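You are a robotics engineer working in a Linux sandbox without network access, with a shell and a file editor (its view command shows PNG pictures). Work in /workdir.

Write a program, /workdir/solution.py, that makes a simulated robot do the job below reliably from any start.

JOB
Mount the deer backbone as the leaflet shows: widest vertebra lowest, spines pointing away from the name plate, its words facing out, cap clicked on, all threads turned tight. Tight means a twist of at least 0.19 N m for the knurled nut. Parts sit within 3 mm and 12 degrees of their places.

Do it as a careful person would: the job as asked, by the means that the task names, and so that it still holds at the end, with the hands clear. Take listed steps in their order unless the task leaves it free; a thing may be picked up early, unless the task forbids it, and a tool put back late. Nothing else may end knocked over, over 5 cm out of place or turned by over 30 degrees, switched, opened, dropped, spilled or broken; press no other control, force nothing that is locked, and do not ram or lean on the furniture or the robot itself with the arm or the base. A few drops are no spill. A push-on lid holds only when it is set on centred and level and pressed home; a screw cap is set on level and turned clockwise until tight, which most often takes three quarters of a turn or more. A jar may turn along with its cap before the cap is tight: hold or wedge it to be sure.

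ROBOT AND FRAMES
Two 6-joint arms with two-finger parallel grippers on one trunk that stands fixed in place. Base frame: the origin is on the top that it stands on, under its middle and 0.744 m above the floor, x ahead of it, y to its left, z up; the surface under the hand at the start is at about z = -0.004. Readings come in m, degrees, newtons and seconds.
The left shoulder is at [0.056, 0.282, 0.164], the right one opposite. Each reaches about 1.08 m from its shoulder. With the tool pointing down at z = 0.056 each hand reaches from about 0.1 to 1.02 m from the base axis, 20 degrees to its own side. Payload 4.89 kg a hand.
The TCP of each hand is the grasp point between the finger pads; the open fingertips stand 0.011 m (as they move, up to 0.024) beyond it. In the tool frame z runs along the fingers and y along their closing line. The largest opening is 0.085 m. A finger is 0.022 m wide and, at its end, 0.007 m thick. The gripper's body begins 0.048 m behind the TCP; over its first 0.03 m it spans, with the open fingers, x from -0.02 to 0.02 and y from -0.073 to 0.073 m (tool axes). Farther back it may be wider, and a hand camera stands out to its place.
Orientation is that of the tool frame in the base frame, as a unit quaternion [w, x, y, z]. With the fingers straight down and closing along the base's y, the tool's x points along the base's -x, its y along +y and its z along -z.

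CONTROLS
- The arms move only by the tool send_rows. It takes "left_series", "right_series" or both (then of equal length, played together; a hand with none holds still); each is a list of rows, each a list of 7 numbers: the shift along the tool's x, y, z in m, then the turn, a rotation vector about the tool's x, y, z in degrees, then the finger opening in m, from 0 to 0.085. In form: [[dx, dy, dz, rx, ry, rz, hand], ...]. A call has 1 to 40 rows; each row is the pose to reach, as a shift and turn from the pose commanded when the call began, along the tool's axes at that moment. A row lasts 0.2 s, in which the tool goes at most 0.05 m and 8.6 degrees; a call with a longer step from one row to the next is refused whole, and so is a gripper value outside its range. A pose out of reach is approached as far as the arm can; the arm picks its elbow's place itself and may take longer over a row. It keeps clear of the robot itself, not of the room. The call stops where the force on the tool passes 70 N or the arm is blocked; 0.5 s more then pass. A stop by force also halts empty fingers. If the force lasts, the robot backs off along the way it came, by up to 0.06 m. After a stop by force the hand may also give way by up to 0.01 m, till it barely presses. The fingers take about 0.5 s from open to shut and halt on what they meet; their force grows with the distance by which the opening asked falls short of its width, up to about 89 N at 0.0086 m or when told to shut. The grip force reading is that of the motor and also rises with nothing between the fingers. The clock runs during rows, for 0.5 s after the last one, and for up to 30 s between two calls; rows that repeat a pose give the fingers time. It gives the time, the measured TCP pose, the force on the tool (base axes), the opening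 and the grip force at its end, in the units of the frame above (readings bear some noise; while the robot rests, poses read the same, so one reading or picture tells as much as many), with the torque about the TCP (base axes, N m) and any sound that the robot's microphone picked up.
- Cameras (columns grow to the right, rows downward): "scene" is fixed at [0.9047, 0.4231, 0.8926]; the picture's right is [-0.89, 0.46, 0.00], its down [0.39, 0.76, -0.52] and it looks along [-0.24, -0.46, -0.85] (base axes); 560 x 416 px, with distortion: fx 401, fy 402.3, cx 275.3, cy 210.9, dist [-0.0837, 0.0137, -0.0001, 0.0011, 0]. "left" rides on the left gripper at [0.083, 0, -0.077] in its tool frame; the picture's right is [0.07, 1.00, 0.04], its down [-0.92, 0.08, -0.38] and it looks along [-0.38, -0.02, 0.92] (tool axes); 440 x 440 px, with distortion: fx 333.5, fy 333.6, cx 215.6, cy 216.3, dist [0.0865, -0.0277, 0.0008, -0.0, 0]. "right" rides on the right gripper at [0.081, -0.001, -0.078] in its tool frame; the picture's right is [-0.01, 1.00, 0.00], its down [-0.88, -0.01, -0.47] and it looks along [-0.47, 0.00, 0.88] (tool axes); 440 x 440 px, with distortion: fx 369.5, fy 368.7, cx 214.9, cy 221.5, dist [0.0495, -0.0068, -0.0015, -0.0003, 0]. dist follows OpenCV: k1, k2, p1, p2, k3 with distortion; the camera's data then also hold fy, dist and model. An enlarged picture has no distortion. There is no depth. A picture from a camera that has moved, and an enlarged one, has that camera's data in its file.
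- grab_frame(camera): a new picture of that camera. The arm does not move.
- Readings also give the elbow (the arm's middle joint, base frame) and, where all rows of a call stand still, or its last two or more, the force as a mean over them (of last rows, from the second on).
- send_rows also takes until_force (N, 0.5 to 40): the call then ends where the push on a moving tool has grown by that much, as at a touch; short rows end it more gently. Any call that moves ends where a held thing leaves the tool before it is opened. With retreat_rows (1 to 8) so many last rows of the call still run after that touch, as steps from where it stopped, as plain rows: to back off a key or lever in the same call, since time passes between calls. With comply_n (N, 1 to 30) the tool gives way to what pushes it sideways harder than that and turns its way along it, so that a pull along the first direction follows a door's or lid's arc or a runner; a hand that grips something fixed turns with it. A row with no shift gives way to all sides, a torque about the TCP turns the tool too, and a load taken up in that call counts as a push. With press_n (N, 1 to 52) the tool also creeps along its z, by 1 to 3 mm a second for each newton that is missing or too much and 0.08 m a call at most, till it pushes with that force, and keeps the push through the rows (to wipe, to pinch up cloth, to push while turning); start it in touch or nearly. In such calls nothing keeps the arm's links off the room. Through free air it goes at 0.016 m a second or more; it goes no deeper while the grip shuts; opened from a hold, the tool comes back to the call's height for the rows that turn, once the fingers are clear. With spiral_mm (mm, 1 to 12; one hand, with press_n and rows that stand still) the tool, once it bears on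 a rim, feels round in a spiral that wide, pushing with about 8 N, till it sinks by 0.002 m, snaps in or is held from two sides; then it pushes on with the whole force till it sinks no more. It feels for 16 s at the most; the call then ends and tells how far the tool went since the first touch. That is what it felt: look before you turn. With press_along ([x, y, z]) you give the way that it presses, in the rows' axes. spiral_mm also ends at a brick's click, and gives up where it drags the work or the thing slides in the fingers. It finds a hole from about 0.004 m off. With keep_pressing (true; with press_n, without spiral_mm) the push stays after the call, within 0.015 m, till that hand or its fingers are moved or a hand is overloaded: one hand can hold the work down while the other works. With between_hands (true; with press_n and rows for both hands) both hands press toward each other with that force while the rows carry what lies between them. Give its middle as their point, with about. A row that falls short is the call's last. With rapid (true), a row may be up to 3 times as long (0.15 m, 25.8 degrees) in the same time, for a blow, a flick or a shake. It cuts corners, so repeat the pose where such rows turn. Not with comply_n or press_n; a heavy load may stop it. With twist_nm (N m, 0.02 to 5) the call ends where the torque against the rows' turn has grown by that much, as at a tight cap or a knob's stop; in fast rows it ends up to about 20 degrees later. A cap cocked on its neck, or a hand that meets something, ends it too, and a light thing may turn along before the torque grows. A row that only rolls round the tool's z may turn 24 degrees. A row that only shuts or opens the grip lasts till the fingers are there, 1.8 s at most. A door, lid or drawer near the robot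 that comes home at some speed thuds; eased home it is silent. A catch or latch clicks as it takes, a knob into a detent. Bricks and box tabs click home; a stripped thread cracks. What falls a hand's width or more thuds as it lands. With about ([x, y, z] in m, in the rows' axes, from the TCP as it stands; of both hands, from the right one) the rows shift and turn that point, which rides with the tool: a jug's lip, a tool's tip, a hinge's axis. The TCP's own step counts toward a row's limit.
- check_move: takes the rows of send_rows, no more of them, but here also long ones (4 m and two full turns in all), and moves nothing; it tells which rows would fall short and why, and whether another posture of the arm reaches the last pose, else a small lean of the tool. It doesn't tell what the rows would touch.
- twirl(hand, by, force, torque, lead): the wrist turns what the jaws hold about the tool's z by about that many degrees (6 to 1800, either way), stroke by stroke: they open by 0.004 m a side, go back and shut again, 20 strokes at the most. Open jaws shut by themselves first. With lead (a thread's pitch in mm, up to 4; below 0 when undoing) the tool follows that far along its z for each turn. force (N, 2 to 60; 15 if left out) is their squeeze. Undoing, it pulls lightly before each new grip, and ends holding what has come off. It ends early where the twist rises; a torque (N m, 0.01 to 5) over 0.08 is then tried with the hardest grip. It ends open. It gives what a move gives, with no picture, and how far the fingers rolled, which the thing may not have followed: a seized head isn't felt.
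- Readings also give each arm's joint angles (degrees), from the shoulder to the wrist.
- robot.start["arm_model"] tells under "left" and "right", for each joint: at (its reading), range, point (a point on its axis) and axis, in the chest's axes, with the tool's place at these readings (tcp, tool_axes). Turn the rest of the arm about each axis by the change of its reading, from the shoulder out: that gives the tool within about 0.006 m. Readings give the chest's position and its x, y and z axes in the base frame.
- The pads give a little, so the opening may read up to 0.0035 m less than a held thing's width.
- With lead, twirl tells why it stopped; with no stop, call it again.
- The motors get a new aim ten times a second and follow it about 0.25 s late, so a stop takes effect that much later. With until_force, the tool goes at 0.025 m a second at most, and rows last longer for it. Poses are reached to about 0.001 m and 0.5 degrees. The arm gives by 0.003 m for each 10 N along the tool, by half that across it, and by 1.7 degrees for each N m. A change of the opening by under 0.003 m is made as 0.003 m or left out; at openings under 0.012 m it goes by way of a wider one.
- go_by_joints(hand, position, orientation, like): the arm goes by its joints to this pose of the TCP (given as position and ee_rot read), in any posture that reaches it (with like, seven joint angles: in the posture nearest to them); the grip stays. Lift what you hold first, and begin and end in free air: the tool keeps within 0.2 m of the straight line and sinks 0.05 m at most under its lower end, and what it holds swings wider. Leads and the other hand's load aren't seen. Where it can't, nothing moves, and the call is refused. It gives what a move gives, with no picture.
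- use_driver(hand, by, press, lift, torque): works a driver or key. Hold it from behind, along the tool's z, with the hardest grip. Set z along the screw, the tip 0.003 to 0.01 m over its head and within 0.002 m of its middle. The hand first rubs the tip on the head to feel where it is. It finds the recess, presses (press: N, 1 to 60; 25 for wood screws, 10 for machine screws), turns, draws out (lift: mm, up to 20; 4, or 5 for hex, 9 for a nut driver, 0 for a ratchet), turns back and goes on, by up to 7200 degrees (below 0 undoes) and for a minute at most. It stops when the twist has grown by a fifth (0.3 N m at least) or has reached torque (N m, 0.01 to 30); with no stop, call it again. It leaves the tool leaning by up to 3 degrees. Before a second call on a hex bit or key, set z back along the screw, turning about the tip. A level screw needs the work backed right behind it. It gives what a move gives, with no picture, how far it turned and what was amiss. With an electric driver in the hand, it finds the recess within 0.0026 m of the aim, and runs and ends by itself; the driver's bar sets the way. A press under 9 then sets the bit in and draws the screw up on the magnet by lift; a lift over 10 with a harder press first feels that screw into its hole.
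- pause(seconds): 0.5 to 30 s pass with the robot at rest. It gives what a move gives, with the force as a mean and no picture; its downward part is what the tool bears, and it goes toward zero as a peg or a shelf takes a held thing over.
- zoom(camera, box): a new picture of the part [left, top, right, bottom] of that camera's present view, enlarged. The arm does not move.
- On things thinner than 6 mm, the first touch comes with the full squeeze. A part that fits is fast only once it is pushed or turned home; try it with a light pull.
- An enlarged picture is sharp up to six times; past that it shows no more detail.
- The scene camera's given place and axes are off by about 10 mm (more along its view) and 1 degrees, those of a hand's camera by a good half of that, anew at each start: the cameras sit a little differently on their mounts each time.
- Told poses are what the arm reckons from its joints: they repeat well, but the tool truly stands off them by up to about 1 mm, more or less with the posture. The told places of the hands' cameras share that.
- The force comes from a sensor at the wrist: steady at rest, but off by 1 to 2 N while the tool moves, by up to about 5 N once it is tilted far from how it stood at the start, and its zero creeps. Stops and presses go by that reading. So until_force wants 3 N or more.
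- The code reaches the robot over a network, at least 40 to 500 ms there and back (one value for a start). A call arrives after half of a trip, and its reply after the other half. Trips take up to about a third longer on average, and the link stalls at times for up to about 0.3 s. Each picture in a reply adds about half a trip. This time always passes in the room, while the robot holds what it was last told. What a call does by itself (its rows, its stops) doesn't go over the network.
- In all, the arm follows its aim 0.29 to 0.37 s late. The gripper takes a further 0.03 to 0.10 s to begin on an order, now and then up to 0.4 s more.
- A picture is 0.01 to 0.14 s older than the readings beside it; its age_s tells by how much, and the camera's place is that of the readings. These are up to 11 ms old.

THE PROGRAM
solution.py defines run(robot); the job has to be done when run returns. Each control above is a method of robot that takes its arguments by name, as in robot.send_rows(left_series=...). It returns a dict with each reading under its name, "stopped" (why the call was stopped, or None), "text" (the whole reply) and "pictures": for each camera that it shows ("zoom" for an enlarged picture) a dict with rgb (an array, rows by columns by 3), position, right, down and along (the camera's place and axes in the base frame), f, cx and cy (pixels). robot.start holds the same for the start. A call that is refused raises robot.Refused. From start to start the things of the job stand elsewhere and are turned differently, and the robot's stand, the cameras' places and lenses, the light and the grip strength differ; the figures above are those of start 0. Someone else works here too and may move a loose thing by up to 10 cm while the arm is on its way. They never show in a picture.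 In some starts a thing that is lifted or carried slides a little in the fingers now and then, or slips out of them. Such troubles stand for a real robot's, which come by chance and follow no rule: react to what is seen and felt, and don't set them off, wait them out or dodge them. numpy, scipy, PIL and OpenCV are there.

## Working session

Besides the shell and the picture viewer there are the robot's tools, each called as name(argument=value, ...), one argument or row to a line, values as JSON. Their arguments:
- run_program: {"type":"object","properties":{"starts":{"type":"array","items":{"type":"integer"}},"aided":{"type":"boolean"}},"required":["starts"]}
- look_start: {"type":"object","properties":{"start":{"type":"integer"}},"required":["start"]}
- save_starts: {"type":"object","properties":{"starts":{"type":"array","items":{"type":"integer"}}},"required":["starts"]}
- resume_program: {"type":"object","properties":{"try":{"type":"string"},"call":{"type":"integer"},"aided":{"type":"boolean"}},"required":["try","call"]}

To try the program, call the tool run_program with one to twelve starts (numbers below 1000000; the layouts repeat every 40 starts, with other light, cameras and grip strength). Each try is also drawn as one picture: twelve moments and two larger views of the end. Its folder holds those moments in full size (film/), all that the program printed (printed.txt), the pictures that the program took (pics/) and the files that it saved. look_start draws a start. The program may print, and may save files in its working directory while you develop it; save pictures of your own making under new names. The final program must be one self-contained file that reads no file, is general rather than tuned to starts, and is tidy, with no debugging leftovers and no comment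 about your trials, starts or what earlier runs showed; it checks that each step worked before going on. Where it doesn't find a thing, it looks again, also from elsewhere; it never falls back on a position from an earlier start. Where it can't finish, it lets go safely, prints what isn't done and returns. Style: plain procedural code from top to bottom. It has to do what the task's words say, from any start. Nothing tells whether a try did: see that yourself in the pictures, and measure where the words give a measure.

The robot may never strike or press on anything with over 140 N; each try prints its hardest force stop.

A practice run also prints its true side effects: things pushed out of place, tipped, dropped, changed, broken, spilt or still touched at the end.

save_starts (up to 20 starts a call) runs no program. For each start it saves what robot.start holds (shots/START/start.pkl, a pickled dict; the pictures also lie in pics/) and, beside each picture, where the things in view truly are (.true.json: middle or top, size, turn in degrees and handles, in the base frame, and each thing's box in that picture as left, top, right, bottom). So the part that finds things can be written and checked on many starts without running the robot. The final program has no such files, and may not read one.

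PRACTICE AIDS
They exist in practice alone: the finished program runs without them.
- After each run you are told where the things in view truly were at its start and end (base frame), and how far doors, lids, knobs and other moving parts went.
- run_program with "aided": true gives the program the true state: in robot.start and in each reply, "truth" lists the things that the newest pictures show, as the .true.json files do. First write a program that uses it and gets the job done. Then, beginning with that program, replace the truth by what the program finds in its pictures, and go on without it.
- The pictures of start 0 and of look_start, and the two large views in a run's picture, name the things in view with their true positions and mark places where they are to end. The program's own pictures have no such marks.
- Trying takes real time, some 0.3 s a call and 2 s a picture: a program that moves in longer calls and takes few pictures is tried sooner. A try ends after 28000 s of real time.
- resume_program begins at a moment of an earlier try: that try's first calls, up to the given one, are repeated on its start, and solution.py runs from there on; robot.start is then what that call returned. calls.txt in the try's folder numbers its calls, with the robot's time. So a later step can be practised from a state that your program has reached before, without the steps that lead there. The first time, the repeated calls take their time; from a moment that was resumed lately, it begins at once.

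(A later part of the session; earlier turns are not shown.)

View /workdir/runs/026_start29/film.png

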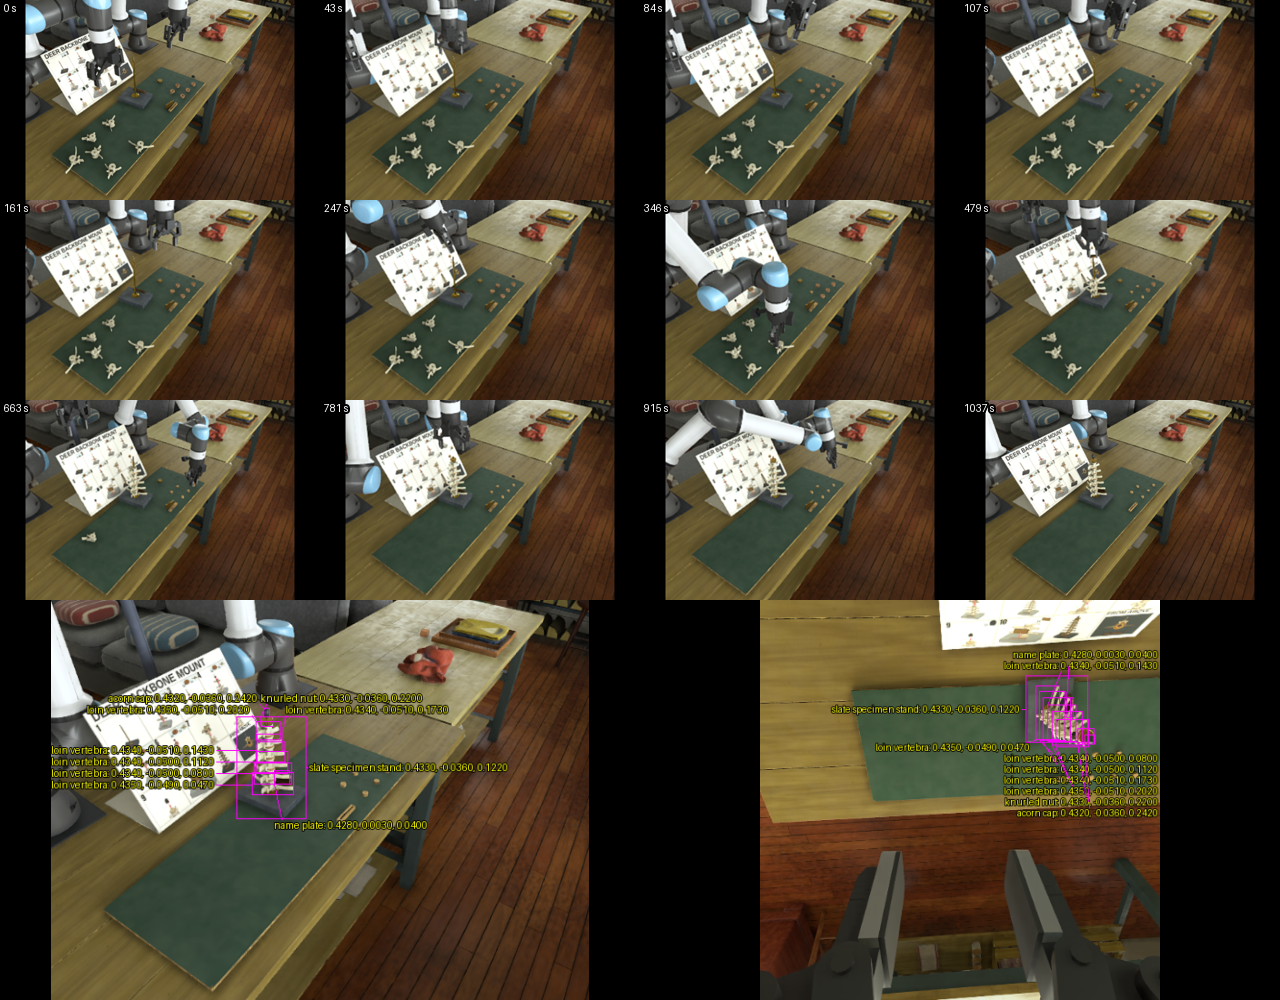

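```bash
cd /workdir && grep -n -i "heard\|snap\|click" runs/026_start29/log.txt | cut -c1-260; awk '/ click_cap/{f=1} f' runs/026_start29/log.txt | head -60 | cut -c1-200; awk '/ click_cap/{f=1} f' runs/026_start48/log.txt | head -30 | cut -c1-200
```

```text
1161:  930.1 c565 click_cap
1174:  946.1 c572   . r 14 {'until_force': 4} <431.8 -35.7 202.8 y-43.6 l179.8> g85.0/84.9 G 0.1 F [0.3, 0.6, 0.7] Q 0.04 snap stopped in row 10 (right hand): the force on the tool changed by as mu 
1196:  961.0 c587   = click_cap None cpu 1.0
  930.1 c565 click_cap
  930.1 c565   hover_over_rod 0.0850 0.0600 0
  935.3 c566     . r 20  <432.0 -35.6 302.3 y-148.8 l179.9> g85.0/84.9 G 0.1 F [-0.2, 0.3, -0.9] Q 0.0   
  935.3 c566     measure_stand right [0.4318, -0.0365, 0.2273] 0.0250
  935.3 c568       fit stand [198, 199] <431.8 -36.5 4.4 y-172.7 l0.0> -> <431.3 -35.7 4.5 y-172.7 l0.0> [0.   0.61]
  935.3 c568       fit stand [198] <431.3 -35.7 4.5 y-172.7 l0.0> -> <431.3 -35.7 4.5 y-172.7 l0.0> [0.]
  935.3 c568       = measure_stand None cpu 0.4
  935.3 c568     = hover_over_rod right cpu 0.7
  935.3 c568   measure_nut right [[cap <431.3 -35.7 234.5 y-172.7 l0.0>]]
  935.3 c569     fit nut [200] <431.3 -35.7 213.4 y-172.7 l0.0> -> <431.8 -36.1 214.0 y-172.7 l0.0> [0.61]
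  935.3 c569     = measure_nut 0.0006 cpu 0.1
  939.7 c570   . r 15  <431.2 -36.0 288.9 y-43.5 l179.7> g85.0/84.9 G 0.0 F [0.2, -0.1, -0.3] Q 0.02   
  943.6 c571   . r 16 {'until_force': 4} <431.5 -35.8 211.9 y-43.6 l179.7> g85.0/84.9 G 0.1 F [0.0, 0.3, 0.0] Q 0.06   
  946.1 c572   . r 14 {'until_force': 4} <431.8 -35.7 202.8 y-43.6 l179.8> g85.0/84.9 G 0.1 F [0.3, 0.6, 0.7] Q 0.04 snap stopped in row 10 (right hand): the force on the tool changed by as mu 
  946.1 c572   bear_down right 55 -0.3000 0.0080
  947.0 c573     . r 1  <431.9 -35.6 202.8 y-43.6 l179.7> g85.0/84.9 G 0.0 F [-0.2, 0.0, 4.4] Q 0.04   
  947.8 c574     . r 1  <432.0 -35.6 202.6 y-43.6 l179.6> g85.0/84.9 G 0.0 F [0.6, 0.4, 8.1] Q 0.04   
  948.6 c575     . r 1  <432.0 -35.4 202.6 y-43.6 l179.6> g85.0/84.9 G 0.0 F [-1.8, 1.0, 13.3] Q 0.04   
  949.5 c576     . r 1  <431.9 -35.2 202.5 y-43.5 l179.5> g85.0/84.9 G 0.1 F [-1.0, -0.1, 17.5] Q 0.03   
  950.3 c577     . r 1  <432.2 -35.3 202.5 y-43.6 l179.4> g85.0/84.9 G 0.1 F [-1.6, -0.9, 21.8] Q 0.03   
  951.1 c578     . r 1  <432.5 -35.0 202.4 y-43.6 l179.1> g85.0/84.9 G 0.0 F [-3.5, -2.1, 26.3] Q 0.02   
  952.0 c579     . r 1  <432.5 -35.1 202.4 y-43.6 l179.1> g85.0/84.9 G 0.0 F [-2.2, -0.7, 30.5] Q 0.03   
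  953.0 c580     . r 1  <432.7 -35.0 202.3 y-43.6 l179.0> g85.0/84.9 G 0.1 F [-2.8, -1.7, 35.1] Q 0.03   
  953.8 c581     . r 1  <432.6 -34.7 202.1 y-43.6 l178.8> g85.0/84.9 G 0.0 F [-4.1, -1.9, 40.1] Q 0.03   
  954.7 c582     . r 1  <432.8 -34.6 202.1 y-43.6 l178.7> g85.0/84.9 G 0.0 F [-4.5, -2.7, 41.9] Q 0.03   
  955.5 c583     . r 1  <433.0 -34.4 202.0 y-43.6 l178.6> g85.0/84.9 G 0.0 F [-5.1, -2.8, 46.7] Q 0.02   
  956.4 c584     . r 1  <433.0 -34.5 202.0 y-43.6 l178.6> g85.0/84.9 G 0.1 F [-3.6, -1.3, 50.8] Q 0.02   
  957.2 c585     . r 1  <433.3 -34.5 201.9 y-43.6 l178.3> g85.0/84.9 G 0.1 F [-4.5, -1.8, 55.1] Q 0.02   
  957.2 c585     = bear_down None cpu 0.0
  957.2 c585   bear_down right 15 -0.3000 0.0020
  957.2 c585     = bear_down None cpu 0.0
  961.0 c586   . r 16  <432.1 -36.8 304.2 y-43.6 l179.7> g85.0/84.9 G 0.1 F [-0.2, 0.2, -1.2] Q 0.03   
  961.0 c586   is_seated right cap
  961.0 c587     fit cap [201] <431.8 -36.1 234.5 y-172.7 l0.0> -> <432.7 -36.2 234.8 y-171.6 l0.5> [0.67]
  961.0 c587     = is_seated True cpu 0.1
  961.0 c587   = click_cap None cpu 1.0
  961.0 c587 try_mounting name plate
  961.0 c587   make_plan name plate
  961.0 c587     = make_plan {cost=0.1886 hand=left grasp={pose=<0.0 -5.4 33.8 y-90.0 l155.0> width=0.0550 gap=0.0680 cost=0.0000 final=True} spin=0} cpu 0.0
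  961.0 c587   look_closely left name plate 170.4143
  963.7 c588     . r 6  <296.0 -191.8 384.2 y-60.0 l179.7> g85.0/84.9 G 0.0 F [0.4, 0.6, -0.7] Q 0.02   
  967.8 c589     . l 17  <560.1 17.8 177.4 y170.4 l171.8> g85.0/85.3 G 0.0 F [0.0, -0.1, -0.4] Q -0.01   
  967.8 c590     fit name plate [202] <601.4 14.3 4.4 y-99.6 l0.0> -> <600.1 14.7 4.1 y-99.3 l0.5> [0.8]
  967.8 c590     fit name plate [202] <600.2 14.6 4.1 y-99.3 l0.0> -> <600.3 14.5 4.1 y-99.6 l0.0> [0.8]
  967.8 c590     recognise [plate] view202 [220.8403, 220.4641]
  967.8 c590       = recognise [[0.8648 plate3 <600.2 14.5 4.2 y-99.6 l0.0>]] cpu 0.3
  967.8 c590     = look_closely view202 cpu 0.9
  967.8 c590   make_plan name plate
  967.8 c590     = make_plan {cost=0.1902 hand=left grasp={pose=<0.0 -5.4 33.8 y-90.0 l155.0> width=0.0550 gap=0.0680 cost=0.0000 final=True} spin=0} cpu 0.0
  967.8 c590   pick_up left name plate {pose=<0.0 -5.4 33.8 y-90.0 l155.0> width=0.0550 gap=0.0680 cost=0.0000 final=True} view202
  970.1 c591     . l 4  <595.3 15.6 98.5 y170.4 l155.1> g68.0/68.5 G 0.1 F [0.1, 0.8, -1.5] Q -0.05   
  970.1 c592     fit name plate [202, 203] <600.3 14.5 4.1 y-99.6 l0.0> -> <600.3 14.3 3.8 y-99.5 l0.6> [0.79 0.79]
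  970.1 c592     fit name plate [202, 203] <600.4 14.2 3.8 y-99.5 l0.0> -> <600.5 14.2 3.9 y-99.6 l0.0> [0.79 0.78]
  971.8 c593     . l 4  <595.6 15.3 72.0 y170.6 l154.7> g68.0/68.5 G 0.0 F [-0.2, 0.8, -0.8] Q -0.05   
  974.0 c594     . l 8 {'until_force': 4} <596.1 15.2 43.0 y170.6 l154.7> g68.0/68.5 G 0.1 F [0.1, 0.3, -1.1] Q -0.01   
  975.6 c595     . l 4 {'until_force': 4} <595.3 14.5 37.2 y170.4 l155.1> g68.0/68.5 G 0.1 F [-0.3, 0.6, -0.7] Q -0.03   
  975.6 c595     measure_hold left name plate <9.3 0.5 32.4 y-90.0 l155.1>
  975.6 c596       fit name plate [204] <9.3 0.5 32.4 y-90.0 l155.1> -> <9.1 0.2 32.3 y-89.8 l155.6> [0.8]
  975.6 c596       fit name plate [204] <9.1 0.2 32.3 y-89.8 l155.6> -> <9.1 0.2 32.3 y-89.8 l155.6> [0.8]
  975.6 c596       = measure_hold <9.1 0.2 32.3 y-89.8 l155.6> cpu 0.1
 1075.1 c574 click_cap
 1075.1 c574   hover_over_rod 0.0850 0.0600 0
 1079.2 c575     . l 13  <278.1 72.7 302.7 y141.4 l179.6> g85.0/85.1 G 0.2 F [0.1, 0.2, 0.0] Q 0.03   
 1079.2 c575     measure_stand left [0.2783, 0.0727, 0.2269] 0.0250
 1079.2 c577       fit stand [191, 192] <278.3 72.7 5.6 y60.0 l0.0> -> <278.9 72.9 5.5 y60.0 l0.0> [0.67 0.63]
 1079.2 c577       fit stand [191] <278.9 72.9 5.5 y60.0 l0.0> -> <278.8 72.9 5.5 y60.1 l0.0> [0.68]
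 1079.2 c577       = measure_stand None cpu 0.4
 1079.2 c577     = hover_over_rod left cpu 0.7
 1079.2 c577   measure_nut left [[cap <278.8 72.9 235.1 y60.1 l0.0>]]
 1079.2 c578     fit nut [193] <278.8 72.9 214.1 y60.1 l0.0> -> <278.8 72.4 214.7 y60.1 l0.0> [0.63]
 1079.2 c578     = measure_nut 0.0006 cpu 0.1
 1082.6 c579   . l 6  <279.1 72.2 288.7 y-173.8 l179.9> g85.0/85.1 G 0.1 F [0.0, -0.1, 0.3] Q 0.04   
 1086.7 c580   . l 16 {'until_force': 4} <278.7 72.3 212.6 y-173.9 l179.9> g85.0/85.1 G 0.0 F [0.9, 0.3, 0.8] Q 0.04   
 1089.3 c581   . l 14 {'until_force': 4} <279.2 71.9 203.3 y-173.9 l179.8> g85.0/85.1 G 0.1 F [0.2, 0.3, 1.6] Q 0.05  stopped in row 10 (left hand): the force on the tool changed by as muc 
 1089.3 c581   bear_down left 55 0.3000 0.0080
 1090.4 c582     . l 1  <279.0 72.0 203.1 y-173.9 l179.8> g85.0/85.1 G 0.2 F [0.4, -0.1, 5.6] Q 0.05   
 1091.4 c583     . l 1  <279.6 71.5 202.9 y-173.9 l179.6> g85.0/85.1 G 0.1 F [-0.1, 0.2, 9.9] Q 0.05   
 1092.5 c584     . l 1  <279.4 71.7 201.8 y-173.9 l179.5> g85.0/85.1 G 0.1 F [-0.1, 0.9, 13.2] Q 0.04 snap  
 1092.5 c584     = bear_down None cpu 0.0
 1092.5 c584   bear_down left 15 0.3000 0.0020
 1093.5 c585     . l 1  <279.6 71.9 201.8 y-173.9 l179.5> g85.0/85.1 G 0.1 F [-1.0, -2.0, 15.0] Q 0.05   
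 1093.5 c585     = bear_down None cpu 0.0
 1097.2 c586   . l 14  <278.8 73.2 304.4 y-173.3 l179.7> g85.0/85.1 G 0.0 F [0.3, -0.1, -0.2] Q 0.02   
 1097.2 c586   is_seated left cap
 1097.2 c587     fit cap [194] <278.8 72.4 235.1 y60.1 l0.0> -> <278.3 72.2 234.7 y60.4 l0.0> [0.75]
 1097.2 c587     = is_seated True cpu 0.1
 1097.2 c587   = click_cap None cpu 1.0
 1097.2 c587 try_mounting name plate
 1097.2 c587   make_plan name plate
 1097.2 c587     = make_plan {cost=0.2636 hand=right grasp={pose=<0.0 -5.4 33.7 y-90.0 l155.0> width=0.0549 gap=0.0679 cost=0.0000 final=True} spin=0} cpu 0.0
```

run_program(
  starts=[120,121,122,123,126,132],
)

```text
start 120: the program ran to its end; ended at 1928 s after 922 calls; force stops 0; side effects: none; picture: runs/027_start120/film.png
truly, at the start (base frame, m): slate specimen stand middle [0.494, -0.058, 0.131], turned -166.0 degrees; loin vertebra middle [0.609, -0.375, 0.019], turned 121.0 degrees; cork disc middle [0.585, 0.167, 0.015], turned 105.0 degrees; loin vertebra middle [0.707, -0.226, 0.019], turned 108.0 degrees; cork disc middle [0.57, 0.23, 0.015], turned 111.0 degrees; loin vertebra middle [0.512, -0.251, 0.018], turned -163.0 degrees; cork disc middle [0.558, 0.292, 0.015], turned 118.0 degrees; loin vertebra middle [0.687, -0.443, 0.018], turned -63.0 degrees; cork disc middle [0.518, 0.152, 0.015], turned 113.0 degrees; loin vertebra middle [0.647, 0.023, 0.017], turned -45.0 degrees; cork disc middle [0.509, 0.216, 0.015], turned -83.0 degrees; loin vertebra middle [0.393, 0.023, 0.017], turned 158.0 degrees; name plate middle [0.619, 0.08, 0.02], turned -74.0 degrees; knurled nut middle [0.417, 0.126, 0.012], turned -91.0 degrees; acorn cap middle [0.436, 0.294, 0.012], turned 168.0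 degrees; backbone project board middle [0.532, -0.071, 0.005], turned 103.0 degrees
truly, at the end (base frame, m): slate specimen stand middle [0.536, -0.086, 0.131], turned -171.0 degrees; loin vertebra middle [0.538, -0.1, 0.051], turned -172.0 degrees; cork disc middle [0.536, -0.087, 0.103], turned 75.0 degrees; loin vertebra middle [0.538, -0.101, 0.086], turned -171.0 degrees; cork disc middle [0.536, -0.086, 0.169], turned 70.0 degrees; loin vertebra middle [0.539, -0.101, 0.12], turned -170.0 degrees; cork disc middle [0.535, -0.087, 0.2], turned 67.0 degrees; loin vertebra middle [0.538, -0.101, 0.152], turned -170.0 degrees; cork disc middle [0.536, -0.087, 0.068], turned 79.0 degrees; loin vertebra middle [0.539, -0.102, 0.184], turned -168.0 degrees; cork disc middle [0.536, -0.087, 0.136], turned -116.0 degrees; loin vertebra middle [0.539, -0.103, 0.215], turned -170.0 degrees; name plate middle [0.587, -0.056, 0.032], turned -167.0 degrees; knurled nut middle [0.536, -0.086, 0.234], turned -133.0 degrees; acorn cap middle [0.536, -0.086, 0.257], turned 179.0 degrees
Trouble: the stand is not where it was
Trouble: not found: name plate
Trouble: not found: name plate
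Trouble: given up
Trouble: given up
Trouble: given up
Trouble: given up
Trouble: given up
Trouble: given up
Trouble: given up
Trouble: given up
Trouble: given up
Trouble: given up
Trouble: given up
Not done: the name plate is not mounted
t 1928.1 calls 922 views 489 cpu 915

start 121: the program ran to its end; ended at 1101 s after 621 calls; force stops 0; side effects: none; picture: runs/027_start121/film.png
truly, at the start (base frame, m): slate specimen stand middle [0.334, -0.078, 0.125], turned 73.0 degrees; loin vertebra middle [0.614, -0.31, 0.014], turned 79.0 degrees; cork disc middle [0.385, 0.223, 0.01], turned 144.0 degrees; loin vertebra middle [0.65, -0.108, 0.014], turned 11.0 degrees; cork disc middle [0.352, 0.276, 0.01], turned -67.0 degrees; loin vertebra middle [0.398, -0.226, 0.013], turned -149.0 degrees; cork disc middle [0.311, 0.327, 0.01], turned -39.0 degrees; loin vertebra middle [0.56, -0.153, 0.013], turned -75.0 degrees; cork disc middle [0.327, 0.182, 0.01], turned -41.0 degrees; loin vertebra middle [0.718, -0.236, 0.012], turned 21.0 degrees; cork disc middle [0.293, 0.237, 0.01], turned -52.0 degrees; loin vertebra middle [0.57, 0.025, 0.012], turned -74.0 degrees; name plate middle [0.439, 0.164, 0.015], turned -63.0 degrees; knurled nut middle [0.35, 0.371, 0.0], turned -17.0 degrees; acorn cap middle [0.256, 0.322, 0.007], turned -69.0 degrees; backbone project board middle [0.416, -0.022, -0.001], turned 124.0 degrees
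truly, at the end (base frame, m): slate specimen stand middle [0.334, -0.078, 0.125], turned 73.0 degrees; loin vertebra middle [0.32, -0.074, 0.045], turned 73.0 degrees; loin vertebra middle [0.32, -0.074, 0.08], turned 75.0 degrees; loin vertebra middle [0.319, -0.074, 0.114], turned 73.0 degrees; loin vertebra middle [0.319, -0.074, 0.147], turned 73.0 degrees; loin vertebra middle [0.319, -0.073, 0.179], turned 73.0 degrees; loin vertebra middle [0.319, -0.073, 0.209], turned 72.0 degrees; name plate middle [0.374, -0.09, 0.038], turned 73.0 degrees; knurled nut middle [0.334, -0.078, 0.228], turned 71.0 degrees; acorn cap middle [0.334, -0.078, 0.251], turned 135.0 degrees
Trouble: stopped in row 8 (left hand): the held thing left the tool; the commanded pose is now the measured one
The backbone is mounted.
t 1101.2 calls 621 views 206 cpu 221

start 122: the program ran to its end; ended at 1101 s after 633 calls; force stops 0; side effects: none; picture: runs/027_start122/film.png
truly, at the start (base frame, m): slate specimen stand middle [0.505, 0.045, 0.124], turned -35.0 degrees; loin vertebra middle [0.467, -0.384, 0.014], turned -82.0 degrees; cork disc middle [0.631, 0.131, 0.01], turned -116.0 degrees; loin vertebra middle [0.581, -0.356, 0.014], turned -171.0 degrees; cork disc middle [0.643, 0.191, 0.01], turned -87.0 degrees; loin vertebra middle [0.417, -0.249, 0.013], turned -81.0 degrees; cork disc middle [0.647, 0.251, 0.01], turned 110.0 degrees; loin vertebra middle [0.595, -0.485, 0.013], turned -75.0 degrees; cork disc middle [0.568, 0.137, 0.01], turned 76.0 degrees; loin vertebra middle [0.313, -0.336, 0.012], turned 76.0 degrees; cork disc middle [0.571, 0.197, 0.01], turned -88.0 degrees; loin vertebra middle [0.605, -0.119, 0.012],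 turned 69.0 degrees; name plate middle [0.637, 0.041, 0.015], turned -89.0 degrees; knurled nut middle [0.52, 0.135, 0.007], turned -5.0 degrees; acorn cap middle [0.599, 0.312, 0.007], turned -21.0 degrees; backbone project board middle [0.498, -0.074, 0.0], turned 82.0 degrees
truly, at the end (base frame, m): slate specimen stand middle [0.507, 0.044, 0.124], turned -60.0 degrees; loin vertebra middle [0.519, 0.051, 0.045], turned -61.0 degrees; cork disc middle [0.507, 0.044, 0.096], turned -165.0 degrees; loin vertebra middle [0.519, 0.051, 0.08], turned -61.0 degrees; cork disc middle [0.507, 0.044, 0.161], turned -129.0 degrees; loin vertebra middle [0.52, 0.051, 0.113], turned -60.0 degrees; cork disc middle [0.507, 0.043, 0.192], turned 48.0 degrees; loin vertebra middle [0.521, 0.051, 0.145], turned -61.0 degrees; cork disc middle [0.507, 0.044, 0.063], turned 57.0 degrees; loin vertebra middle [0.52, 0.053, 0.177], turned -57.0 degrees; cork disc middle [0.507, 0.044, 0.129], turned -122.0 degrees; loin vertebra middle [0.521, 0.051, 0.207], turned -61.0 degrees; name plate middle [0.471, 0.024, 0.037], turned -60.0 degrees; knurled nut middle [0.507, 0.044, 0.226], turned -174.0 degrees; acorn cap middle [0.507, 0.044, 0.248], turned 161.0 degrees
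Trouble: the vertebra 2 is not where it was
The backbone is mounted.
t 1100.8 calls 633 views 204 cpu 236

start 123: the program ran to its end; ended at 536 s after 251 calls; force stops 0; side effects: none; picture: runs/027_start123/film.png
truly, at the start (base frame, m): slate specimen stand middle [0.529, -0.02, 0.128], turned -36.0 degrees; loin vertebra middle [0.493, -0.312, 0.018], turned 99.0 degrees; cork disc middle [0.609, 0.2, 0.014], turned 89.0 degrees; loin vertebra middle [0.593, -0.22, 0.017], turned 130.0 degrees; cork disc middle [0.611, 0.264, 0.014], turned 100.0 degrees; loin vertebra middle [0.516, -0.199, 0.017], turned -12.0 degrees; cork disc middle [0.611, 0.333, 0.014], turned 69.0 degrees; loin vertebra middle [0.602, -0.336, 0.016], turned -106.0 degrees; cork disc middle [0.539, 0.2, 0.014], turned 88.0 degrees; loin vertebra middle [0.359, -0.36, 0.016], turned 34.0 degrees; cork disc middle [0.542, 0.267, 0.014], turned -100.0 degrees; loin vertebra middle [0.464, 0.196, 0.015], turned 20.0 degrees; name plate middle [0.592, 0.114, 0.019], turned -104.0 degrees; knurled nut middle [0.653, 0.406, 0.001], turned -97.0 degrees; acorn cap middle [0.458, 0.3, 0.01], turned 28.0 degrees; backbone project board middle [0.497, -0.016, 0.003], turned 89.0 degrees
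truly, at the end (base frame, m): slate specimen stand middle [0.529, -0.02, 0.128], turned -36.0 degrees; loin vertebra middle [0.493, -0.312, 0.018], turned 99.0 degrees; cork disc middle [0.609, 0.2, 0.014], turned 89.0 degrees; loin vertebra middle [0.593, -0.22, 0.017], turned 130.0 degrees; cork disc middle [0.611, 0.264, 0.014], turned 100.0 degrees; loin vertebra middle [0.516, -0.199, 0.017], turned -12.0 degrees; cork disc middle [0.611, 0.333, 0.014], turned 69.0 degrees; loin vertebra middle [0.602, -0.336, 0.016], turned -106.0 degrees; cork disc middle [0.539, 0.2, 0.014], turned 88.0 degrees; loin vertebra middle [0.359, -0.36, 0.016], turned 34.0 degrees; cork disc middle [0.542, 0.267, 0.014], turned -100.0 degrees; loin vertebra middle [0.464, 0.196, 0.015], turned 20.0 degrees; name plate middle [0.592, 0.114, 0.019], turned -104.0 degrees; knurled nut middle [0.653, 0.406, 0.001], turned -97.0 degrees; acorn cap middle [0.458, 0.3, 0.01], turned 28.0 degrees
Trying again: not found: stand
Trying again: not found: stand
Trying again: given up
Trying again: given up
Trouble: the stand could not be measured
Not done: the vertebra 1 is not mounted; the cork disc 1 is not mounted; the vertebra 2 is not mounted; the cork disc 2 is not mounted; the vertebra 3 is not mounted; the cork disc 3 is not mounted; the vertebra 4 is not mounted; the cork disc 4 is not mounted; the vertebra 5 is not mounted; the cork disc 5 is not mounted; the vertebra 6 is not mounted; the nut is not mounted; the cap is not mounted; the name plate is not mounted; the nut is not tight; the cap has not clicked; the leaflet was not seen back in its place
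t 536.2 calls 251 views 200 cpu 353

start 126: the program ran to its end; ended at 1063 s after 589 calls; force stops 0; side effects: none; picture: runs/027_start126/film.png
truly, at the start (base frame, m): slate specimen stand middle [0.398, -0.088, 0.136], turned -73.0 degrees; loin vertebra middle [0.611, -0.303, 0.023], turned -69.0 degrees; cork disc middle [0.343, 0.177, 0.019], turned -66.0 degrees; loin vertebra middle [0.631, -0.127, 0.023], turned 113.0 degrees; cork disc middle [0.302, 0.234, 0.019], turned 130.0 degrees; loin vertebra middle [0.52, -0.163, 0.022], turned 40.0 degrees; cork disc middle [0.265, 0.279, 0.019], turned -41.0 degrees; loin vertebra middle [0.46, -0.304, 0.022], turned 47.0 degrees; cork disc middle [0.289, 0.134, 0.019], turned 107.0 degrees; loin vertebra middle [0.718, -0.261, 0.021], turned 19.0 degrees; cork disc middle [0.246, 0.186, 0.019], turned 147.0 degrees; loin vertebra middle [0.49, 0.077, 0.021], turned -64.0 degrees; name plate middle [0.407, 0.104, 0.025], turned -51.0 degrees; knurled nut middle [0.246, 0.001, 0.016], turned -106.0 degrees; acorn cap middle [0.185, 0.23, 0.016], turned -162.0 degrees; backbone leaflet middle [0.151, -0.247, 0.132], turned 135.0 degrees
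truly, at the end (base frame, m): slate specimen stand middle [0.398, -0.087, 0.136], turned -73.0 degrees; loin vertebra middle [0.412, -0.084, 0.055], turned -74.0 degrees; cork disc middle [0.398, -0.088, 0.108], turned -89.0 degrees; loin vertebra middle [0.412, -0.083, 0.09], turned -72.0 degrees; cork disc middle [0.398, -0.087, 0.174], turned 110.0 degrees; loin vertebra middle [0.413, -0.082, 0.125], turned -73.0 degrees; cork disc middle [0.398, -0.088, 0.206], turned -66.0 degrees; loin vertebra middle [0.413, -0.082, 0.158], turned -73.0 degrees; cork disc middle [0.398, -0.087, 0.073], turned 79.0 degrees; loin vertebra middle [0.413, -0.082, 0.19], turned -73.0 degrees; cork disc middle [0.398, -0.087, 0.142], turned 120.0 degrees; loin vertebra middle [0.414, -0.083, 0.221], turned -73.0 degrees; name plate middle [0.357, -0.1, 0.047], turned -73.0 degrees; knurled nut middle [0.398, -0.087, 0.241], turned 32.0 degrees; acorn cap middle [0.398, -0.087, 0.264], turned -179.0 degrees; backbone leaflet middle [0.151, -0.247, 0.132], turned 135.0 degrees
Trouble: stopped in row 5 (left hand): the held thing left the tool; the commanded pose is now the measured one
The backbone is mounted.
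t 1062.9 calls 589 views 204 cpu 244

start 132: the program ran to its end; ended at 1082 s after 593 calls; force stops 0; side effects: none; picture: runs/027_start132/film.png
truly, at the start (base frame, m): slate specimen stand middle [0.381, -0.059, 0.124], turned 145.0 degrees; loin vertebra middle [0.631, -0.092, 0.016], turned -161.0 degrees; cork disc middle [0.329, 0.164, 0.013], turned -44.0 degrees; loin vertebra middle [0.625, -0.242, 0.016], turned 13.0 degrees; cork disc middle [0.288, 0.205, 0.013], turned 147.0 degrees; loin vertebra middle [0.562, -0.177, 0.015], turned 37.0 degrees; cork disc middle [0.239, 0.245, 0.013], turned 134.0 degrees; loin vertebra middle [0.501, -0.305, 0.015], turned 59.0 degrees; cork disc middle [0.287, 0.115, 0.013], turned 129.0 degrees; loin vertebra middle [0.808, -0.228, 0.014], turned -170.0 degrees; cork disc middle [0.24, 0.152, 0.013], turned 130.0 degrees; loin vertebra middle [0.489, 0.032, 0.014], turned 140.0 degrees; name plate middle [0.403, 0.1, 0.018], turned -41.0 degrees; knurled nut middle [0.286, 0.026, 0.009], turned -91.0 degrees; acorn cap middle [0.085, 0.21, 0.001], turned 27.0 degrees; backbone leaflet middle [0.241, -0.293, 0.126], turned 134.0 degrees
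truly, at the end (base frame, m): slate specimen stand middle [0.382, -0.06, 0.124], turned 129.0 degrees; loin vertebra middle [0.371, -0.069, 0.047], turned 131.0 degrees; loin vertebra middle [0.371, -0.069, 0.08], turned 130.0 degrees; loin vertebra middle [0.37, -0.068, 0.113], turned 129.0 degrees; loin vertebra middle [0.37, -0.068, 0.145], turned 128.0 degrees; loin vertebra middle [0.369, -0.069, 0.176], turned 128.0 degrees; loin vertebra middle [0.369, -0.069, 0.206], turned 128.0 degrees; name plate middle [0.413, -0.034, 0.039], turned 129.0 degrees; knurled nut middle [0.382, -0.06, 0.224], turned 58.0 degrees; acorn cap middle [0.382, -0.06, 0.246], turned 173.0 degrees
The backbone is mounted.
t 1081.5 calls 593 views 198 cpu 214
```

```bash
cd /workdir; grep -H "leant" runs/027*/log.txt | cut -c1-260; head -70 runs/027_start123/log.txt | cut -c1-220; cat lv.py
```

```text
    0.0 c0   survey
    0.0 c0     overview
    3.7 c1       . l 15  <424.7 274.9 564.0 y75.0 l179.6> g85.0/85.1 G 0.0 F [-0.4, 0.7, -0.6] Q 0.01   
    7.5 c3       . r 15  <421.6 -268.1 564.2 y-74.9 l179.8> g85.0/85.1 G 0.1 F [0.0, 0.1, -0.6] Q 0.02   
    7.5 c4       find_board [view0 view1]
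    7.5 c4         fit board [0, 1] <256.0 141.9 5.0 y95.2 l0.0> -> <188.9 57.8 5.0 y89.7 l0.0> [0.26 0.18]
    7.5 c4         fit board [0, 1] <188.9 57.8 5.0 y89.7 l0.0> -> <182.4 11.9 5.0 y89.7 l0.0> [0.3  0.21]
    7.5 c4         fit board [0, 1] <182.4 11.9 5.0 y89.7 l0.0> -> <180.9 7.9 5.0 y89.7 l0.0> [0.3  0.21]
    7.5 c4         = find_board None cpu 0.2
    9.3 c5       . l 4  <426.0 276.7 563.9 y105.0 l179.7> g85.0/85.1 G 0.1 F [-0.6, 0.1, 0.8] Q 0.01   
   11.1 c7       . r 5  <423.2 -271.4 564.0 y-105.3 l179.9> g85.0/85.1 G 0.0 F [0.2, 0.2, -0.1] Q 0.02   
   11.1 c8       find_board [view0 view1 view2 view3]
   11.1 c8         fit board [0, 1, 2, 3] <256.2 139.6 5.0 y95.2 l0.0> -> <181.9 31.7 5.0 y89.7 l0.0> [0.27 0.21 0.72 0.27]
   11.1 c8         fit board [0, 1, 2, 3] <181.9 31.7 5.0 y89.7 l0.0> -> <180.1 7.3 5.0 y89.6 l0.0> [0.31 0.21 0.81 0.27]
   11.1 c8         fit board [0, 1, 2, 3] <180.1 7.3 5.0 y89.6 l0.0> -> <179.9 6.7 5.0 y89.6 l0.0> [0.3  0.22 0.81 0.27]
   11.1 c8         = find_board <179.9 6.7 5.0 y89.6 l0.0> cpu 0.3
   11.1 c8       find_leaflet [view0 view1 view2 view3]
   11.1 c8         = find_leaflet <-78.4 -54.6 -4.0 y93.4 l0.0> cpu 0.7
   11.1 c8       = overview [view0 view1 view2 view3] cpu 1.4
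   11.1 c8     search stand
   13.9 c9       . r 4  <360.3 -286.0 663.7 y-107.6 l179.9> g85.0/85.1 G 0.1 F [0.0, 0.2, 0.0] Q 0.03   
   16.9 c10      . l 12  <203.5 -30.5 383.6 y120.0 l157.9> g85.0/85.1 G 0.0 F [1.4, 0.3, 1.5] Q 0.09   
   16.9 c11      scan view4 [0.1799, 0.0067, 0.005] [stand]
   16.9 c12        recognise [stand] view5 [218.0987, 218.9795]
   16.9 c12          = recognise [[0.1515 stand3 <128.5 3.3 4.2 y93.1 l0.0>]] cpu 0.2
   16.9 c13        recognise [stand] view6 [218.9223, 218.1793]
   16.9 c13          = recognise [[0.1396 stand3 <117.4 63.4 5.0 y-88.2 l0.0>]] cpu 0.3
   16.9 c14        recognise [stand] view7 [219.4949, 218.5753]
   16.9 c14          = recognise [[0.1221 stand3 <122.2 62.2 4.7 y-84.4 l0.0>]] cpu 0.2
   16.9 c15        recognise [stand] view8 [218.2084, 220.4292]
   16.9 c15          = recognise [[0.1658 stand3 <129.5 -14.5 4.3 y93.1 l0.0>]] cpu 0.3
   16.9 c16        recognise [stand] view9 [217.4699, 221.4377]
   16.9 c16          = recognise [[0.1322 stand3 <131.6 -104.9 5.1 y-84.6 l0.0>]] cpu 0.2
   16.9 c17        recognise [stand] view10 [218.8195, 220.1877]
   16.9 c17          = recognise [[0.1591 stand3 <144.0 -20.4 4.9 y95.0 l0.0>]] cpu 0.2
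   16.9 c17        = scan None cpu 13.5
   33.4 c18      . l 8  <205.9 248.9 384.2 y120.1 l157.9> g85.0/85.1 G 0.1 F [1.6, 0.3, 1.6] Q 0.09   
   33.4 c19      scan view11 [0.1817, 0.2867, 0.005] [stand]
   33.4 c20        recognise [stand] view12 [217.4584, 223.805]
   33.4 c20          = recognise [[0.1744 stand3 <228.5 79.7 4.6 y95.7 l0.0>]] cpu 0.3
   33.4 c21        recognise [stand] view13 [217.9937, 224.9179]
   33.4 c21          = recognise [[0.1384 stand3 <223.3 87.5 4.4 y95.0 l0.0>]] cpu 0.3
   33.4 c22        recognise [stand] view14 [216.2053, 223.5728]
   33.4 c22          = recognise [[0.1991 stand3 <187.4 80.6 5.3 y88.5 l0.0>]] cpu 0.3
   33.4 c23        recognise [stand] view15 [218.0692, 225.0309]
   33.4 c23          = recognise [[0.1787 stand3 <224.1 84.1 5.0 y92.0 l0.0>]] cpu 0.3
   33.4 c24        recognise [stand] view16 [216.2631, 223.4523]
   33.4 c24          = recognise [[0.1907 stand3 <187.4 81.6 5.3 y87.8 l0.0>]] cpu 0.3
   33.4 c25        recognise [stand] view17 [215.851, 222.5534]
   33.4 c25          = recognise [[0.2261 stand3 <184.3 81.8 4.4 y93.4 l0.0>]] cpu 0.3
   33.4 c25        = scan None cpu 13.5
   49.7 c26      . l 7  <214.8 -20.6 383.1 y140.0 l157.8> g85.0/85.1 G 0.1 F [1.4, 1.1, 1.4] Q 0.1   
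   49.7 c27      scan view18 [0.1799, 0.0067, 0.005] [stand]
   49.7 c28        recognise [stand] view19 [219.0734, 217.2797]
   49.7 c28          = recognise [[0.2229 stand3 <131.9 -17.1 7.2 y93.2 l0.0>]] cpu 0.3
   49.7 c29        recognise [stand] view20 [220.2843, 215.0549]
   49.7 c29          = recognise [[0.1119 stand3 <117.6 60.3 5.5 y-76.9 l0.0>]] cpu 0.3
   49.7 c30        recognise [stand] view21 [208.5354, 218.6172]
   49.7 c30          = recognise [[0.1550 stand3 <132.2 -173.9 4.6 y-88.0 l0.0>]] cpu 0.3
   49.7 c31        recognise [stand] view22 [218.9577, 215.6949]
   49.7 c31          = recognise [[0.1484 stand3 <126.7 -11.9 5.7 y93.1 l0.0>]] cpu 0.3
   49.7 c32        recognise [stand] view23 [218.5808, 218.1538]
   49.7 c32          = recognise [[0.1598 stand3 <141.3 -17.6 6.5 y92.8 l0.0>]] cpu 0.3
   49.7 c33        recognise [stand] view24 [219.2091, 215.7499]
   49.7 c33          = recognise [[0.2147 stand3 <131.8 -14.8 7.0 y93.1 l0.0>]] cpu 0.3
   49.7 c33        = scan None cpu 16.1
   68.9 c34      . r 8  <388.9 -425.2 384.1 y-132.4 l179.9> g85.0/85.1 G 0.0 F [-0.1, 0.4, 0.5] Q 0.02   
   71.9 c35      . l 12  <210.8 -243.2 384.0 y-140.0 l158.2> g85.0/85.1 G 0.1 F [0.4, 0.8, 1.4] Q 0.0   
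   71.9 c36      scan view25 [0.1781, -0.2733, 0.005] [stand]
   71.9 c37        recognise [stand] view26 [220.4212, 219.1057]
# usage: lv.py DIR [views...] ; shows logged views with fitted outlines.  exec-able: defines open_log, use
import sys; sys.path.insert(0,'/workdir')
exec(open('/workdir/dev.py').read())
def open_log(d):
    d=d if '/' in d else f'/workdir/runs/{d.split("_")[0]}_start{d.split("_")[1]}'
    L=pickle.load(open(d+'/log.pkl','rb')); return L
def use(L,n):
    v=L['views'][n]; state.update(scale=v['scale'],correction=dict(v['correction']),board_z=v['board_z'],stand_z=v['stand_z']); things.clear(); things.update(v['things'])
    return dev_view(L,n)
def dev_view(L,n):
    v=L['views'][n]
    if 'rgb' not in v: v['rgb']=cv2.imdecode(v['png'],-1); develop(v)
    return v
def pic(L,n,plain=False):
    v=use(L,n); F=[f for f in L['fits'] if n in f['views']]
    if F and F[-1]['by']=='calibrate': use(L,min(max(F[-1]['views'])+1,len(L['views'])-1))
    if F and F[-1]['by']=='measure_hold': v=dict(v,told=inverse(v['tool'])@v['told'])
    T=[(F[-1]['thing'],F[-1]['pose'])] if F else [(t,t['pose']) for t in L['views'][min(n+1,len(L['views'])-1)]['things'].values() if t['pose'] is not None]
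    return (f"{n} {v['tag']}"+(f" {F[-1]['support'][F[-1]['views'].index(n)]:.2f}" if F else ''), v['rgb'] if plain else draw(v,T,150))
if __name__=='__main__':
    L=open_log(sys.argv[1]); ns=[]; plain='p' in sys.argv
    for a in sys.argv[2:]:
        if a=='p': continue
        ns+=list(range(int(a.split('-')[0]),int(a.split('-')[-1])+1)) if a[0].isdigit() else [v['n'] for v in L['views'] if a in v['tag']]
    ns=[n for n in ns if n<len(L['views'])]
    cols=1 if len(ns)==1 else 2 if len(ns) in (2,4) else 3 if len(ns)<7 else 4 if len(ns)<13 else 5
    show([pic(L,n,plain) for n in ns],cols,{1:2,2:1.2,3:1,4:0.8,5:0.65}[cols])
```

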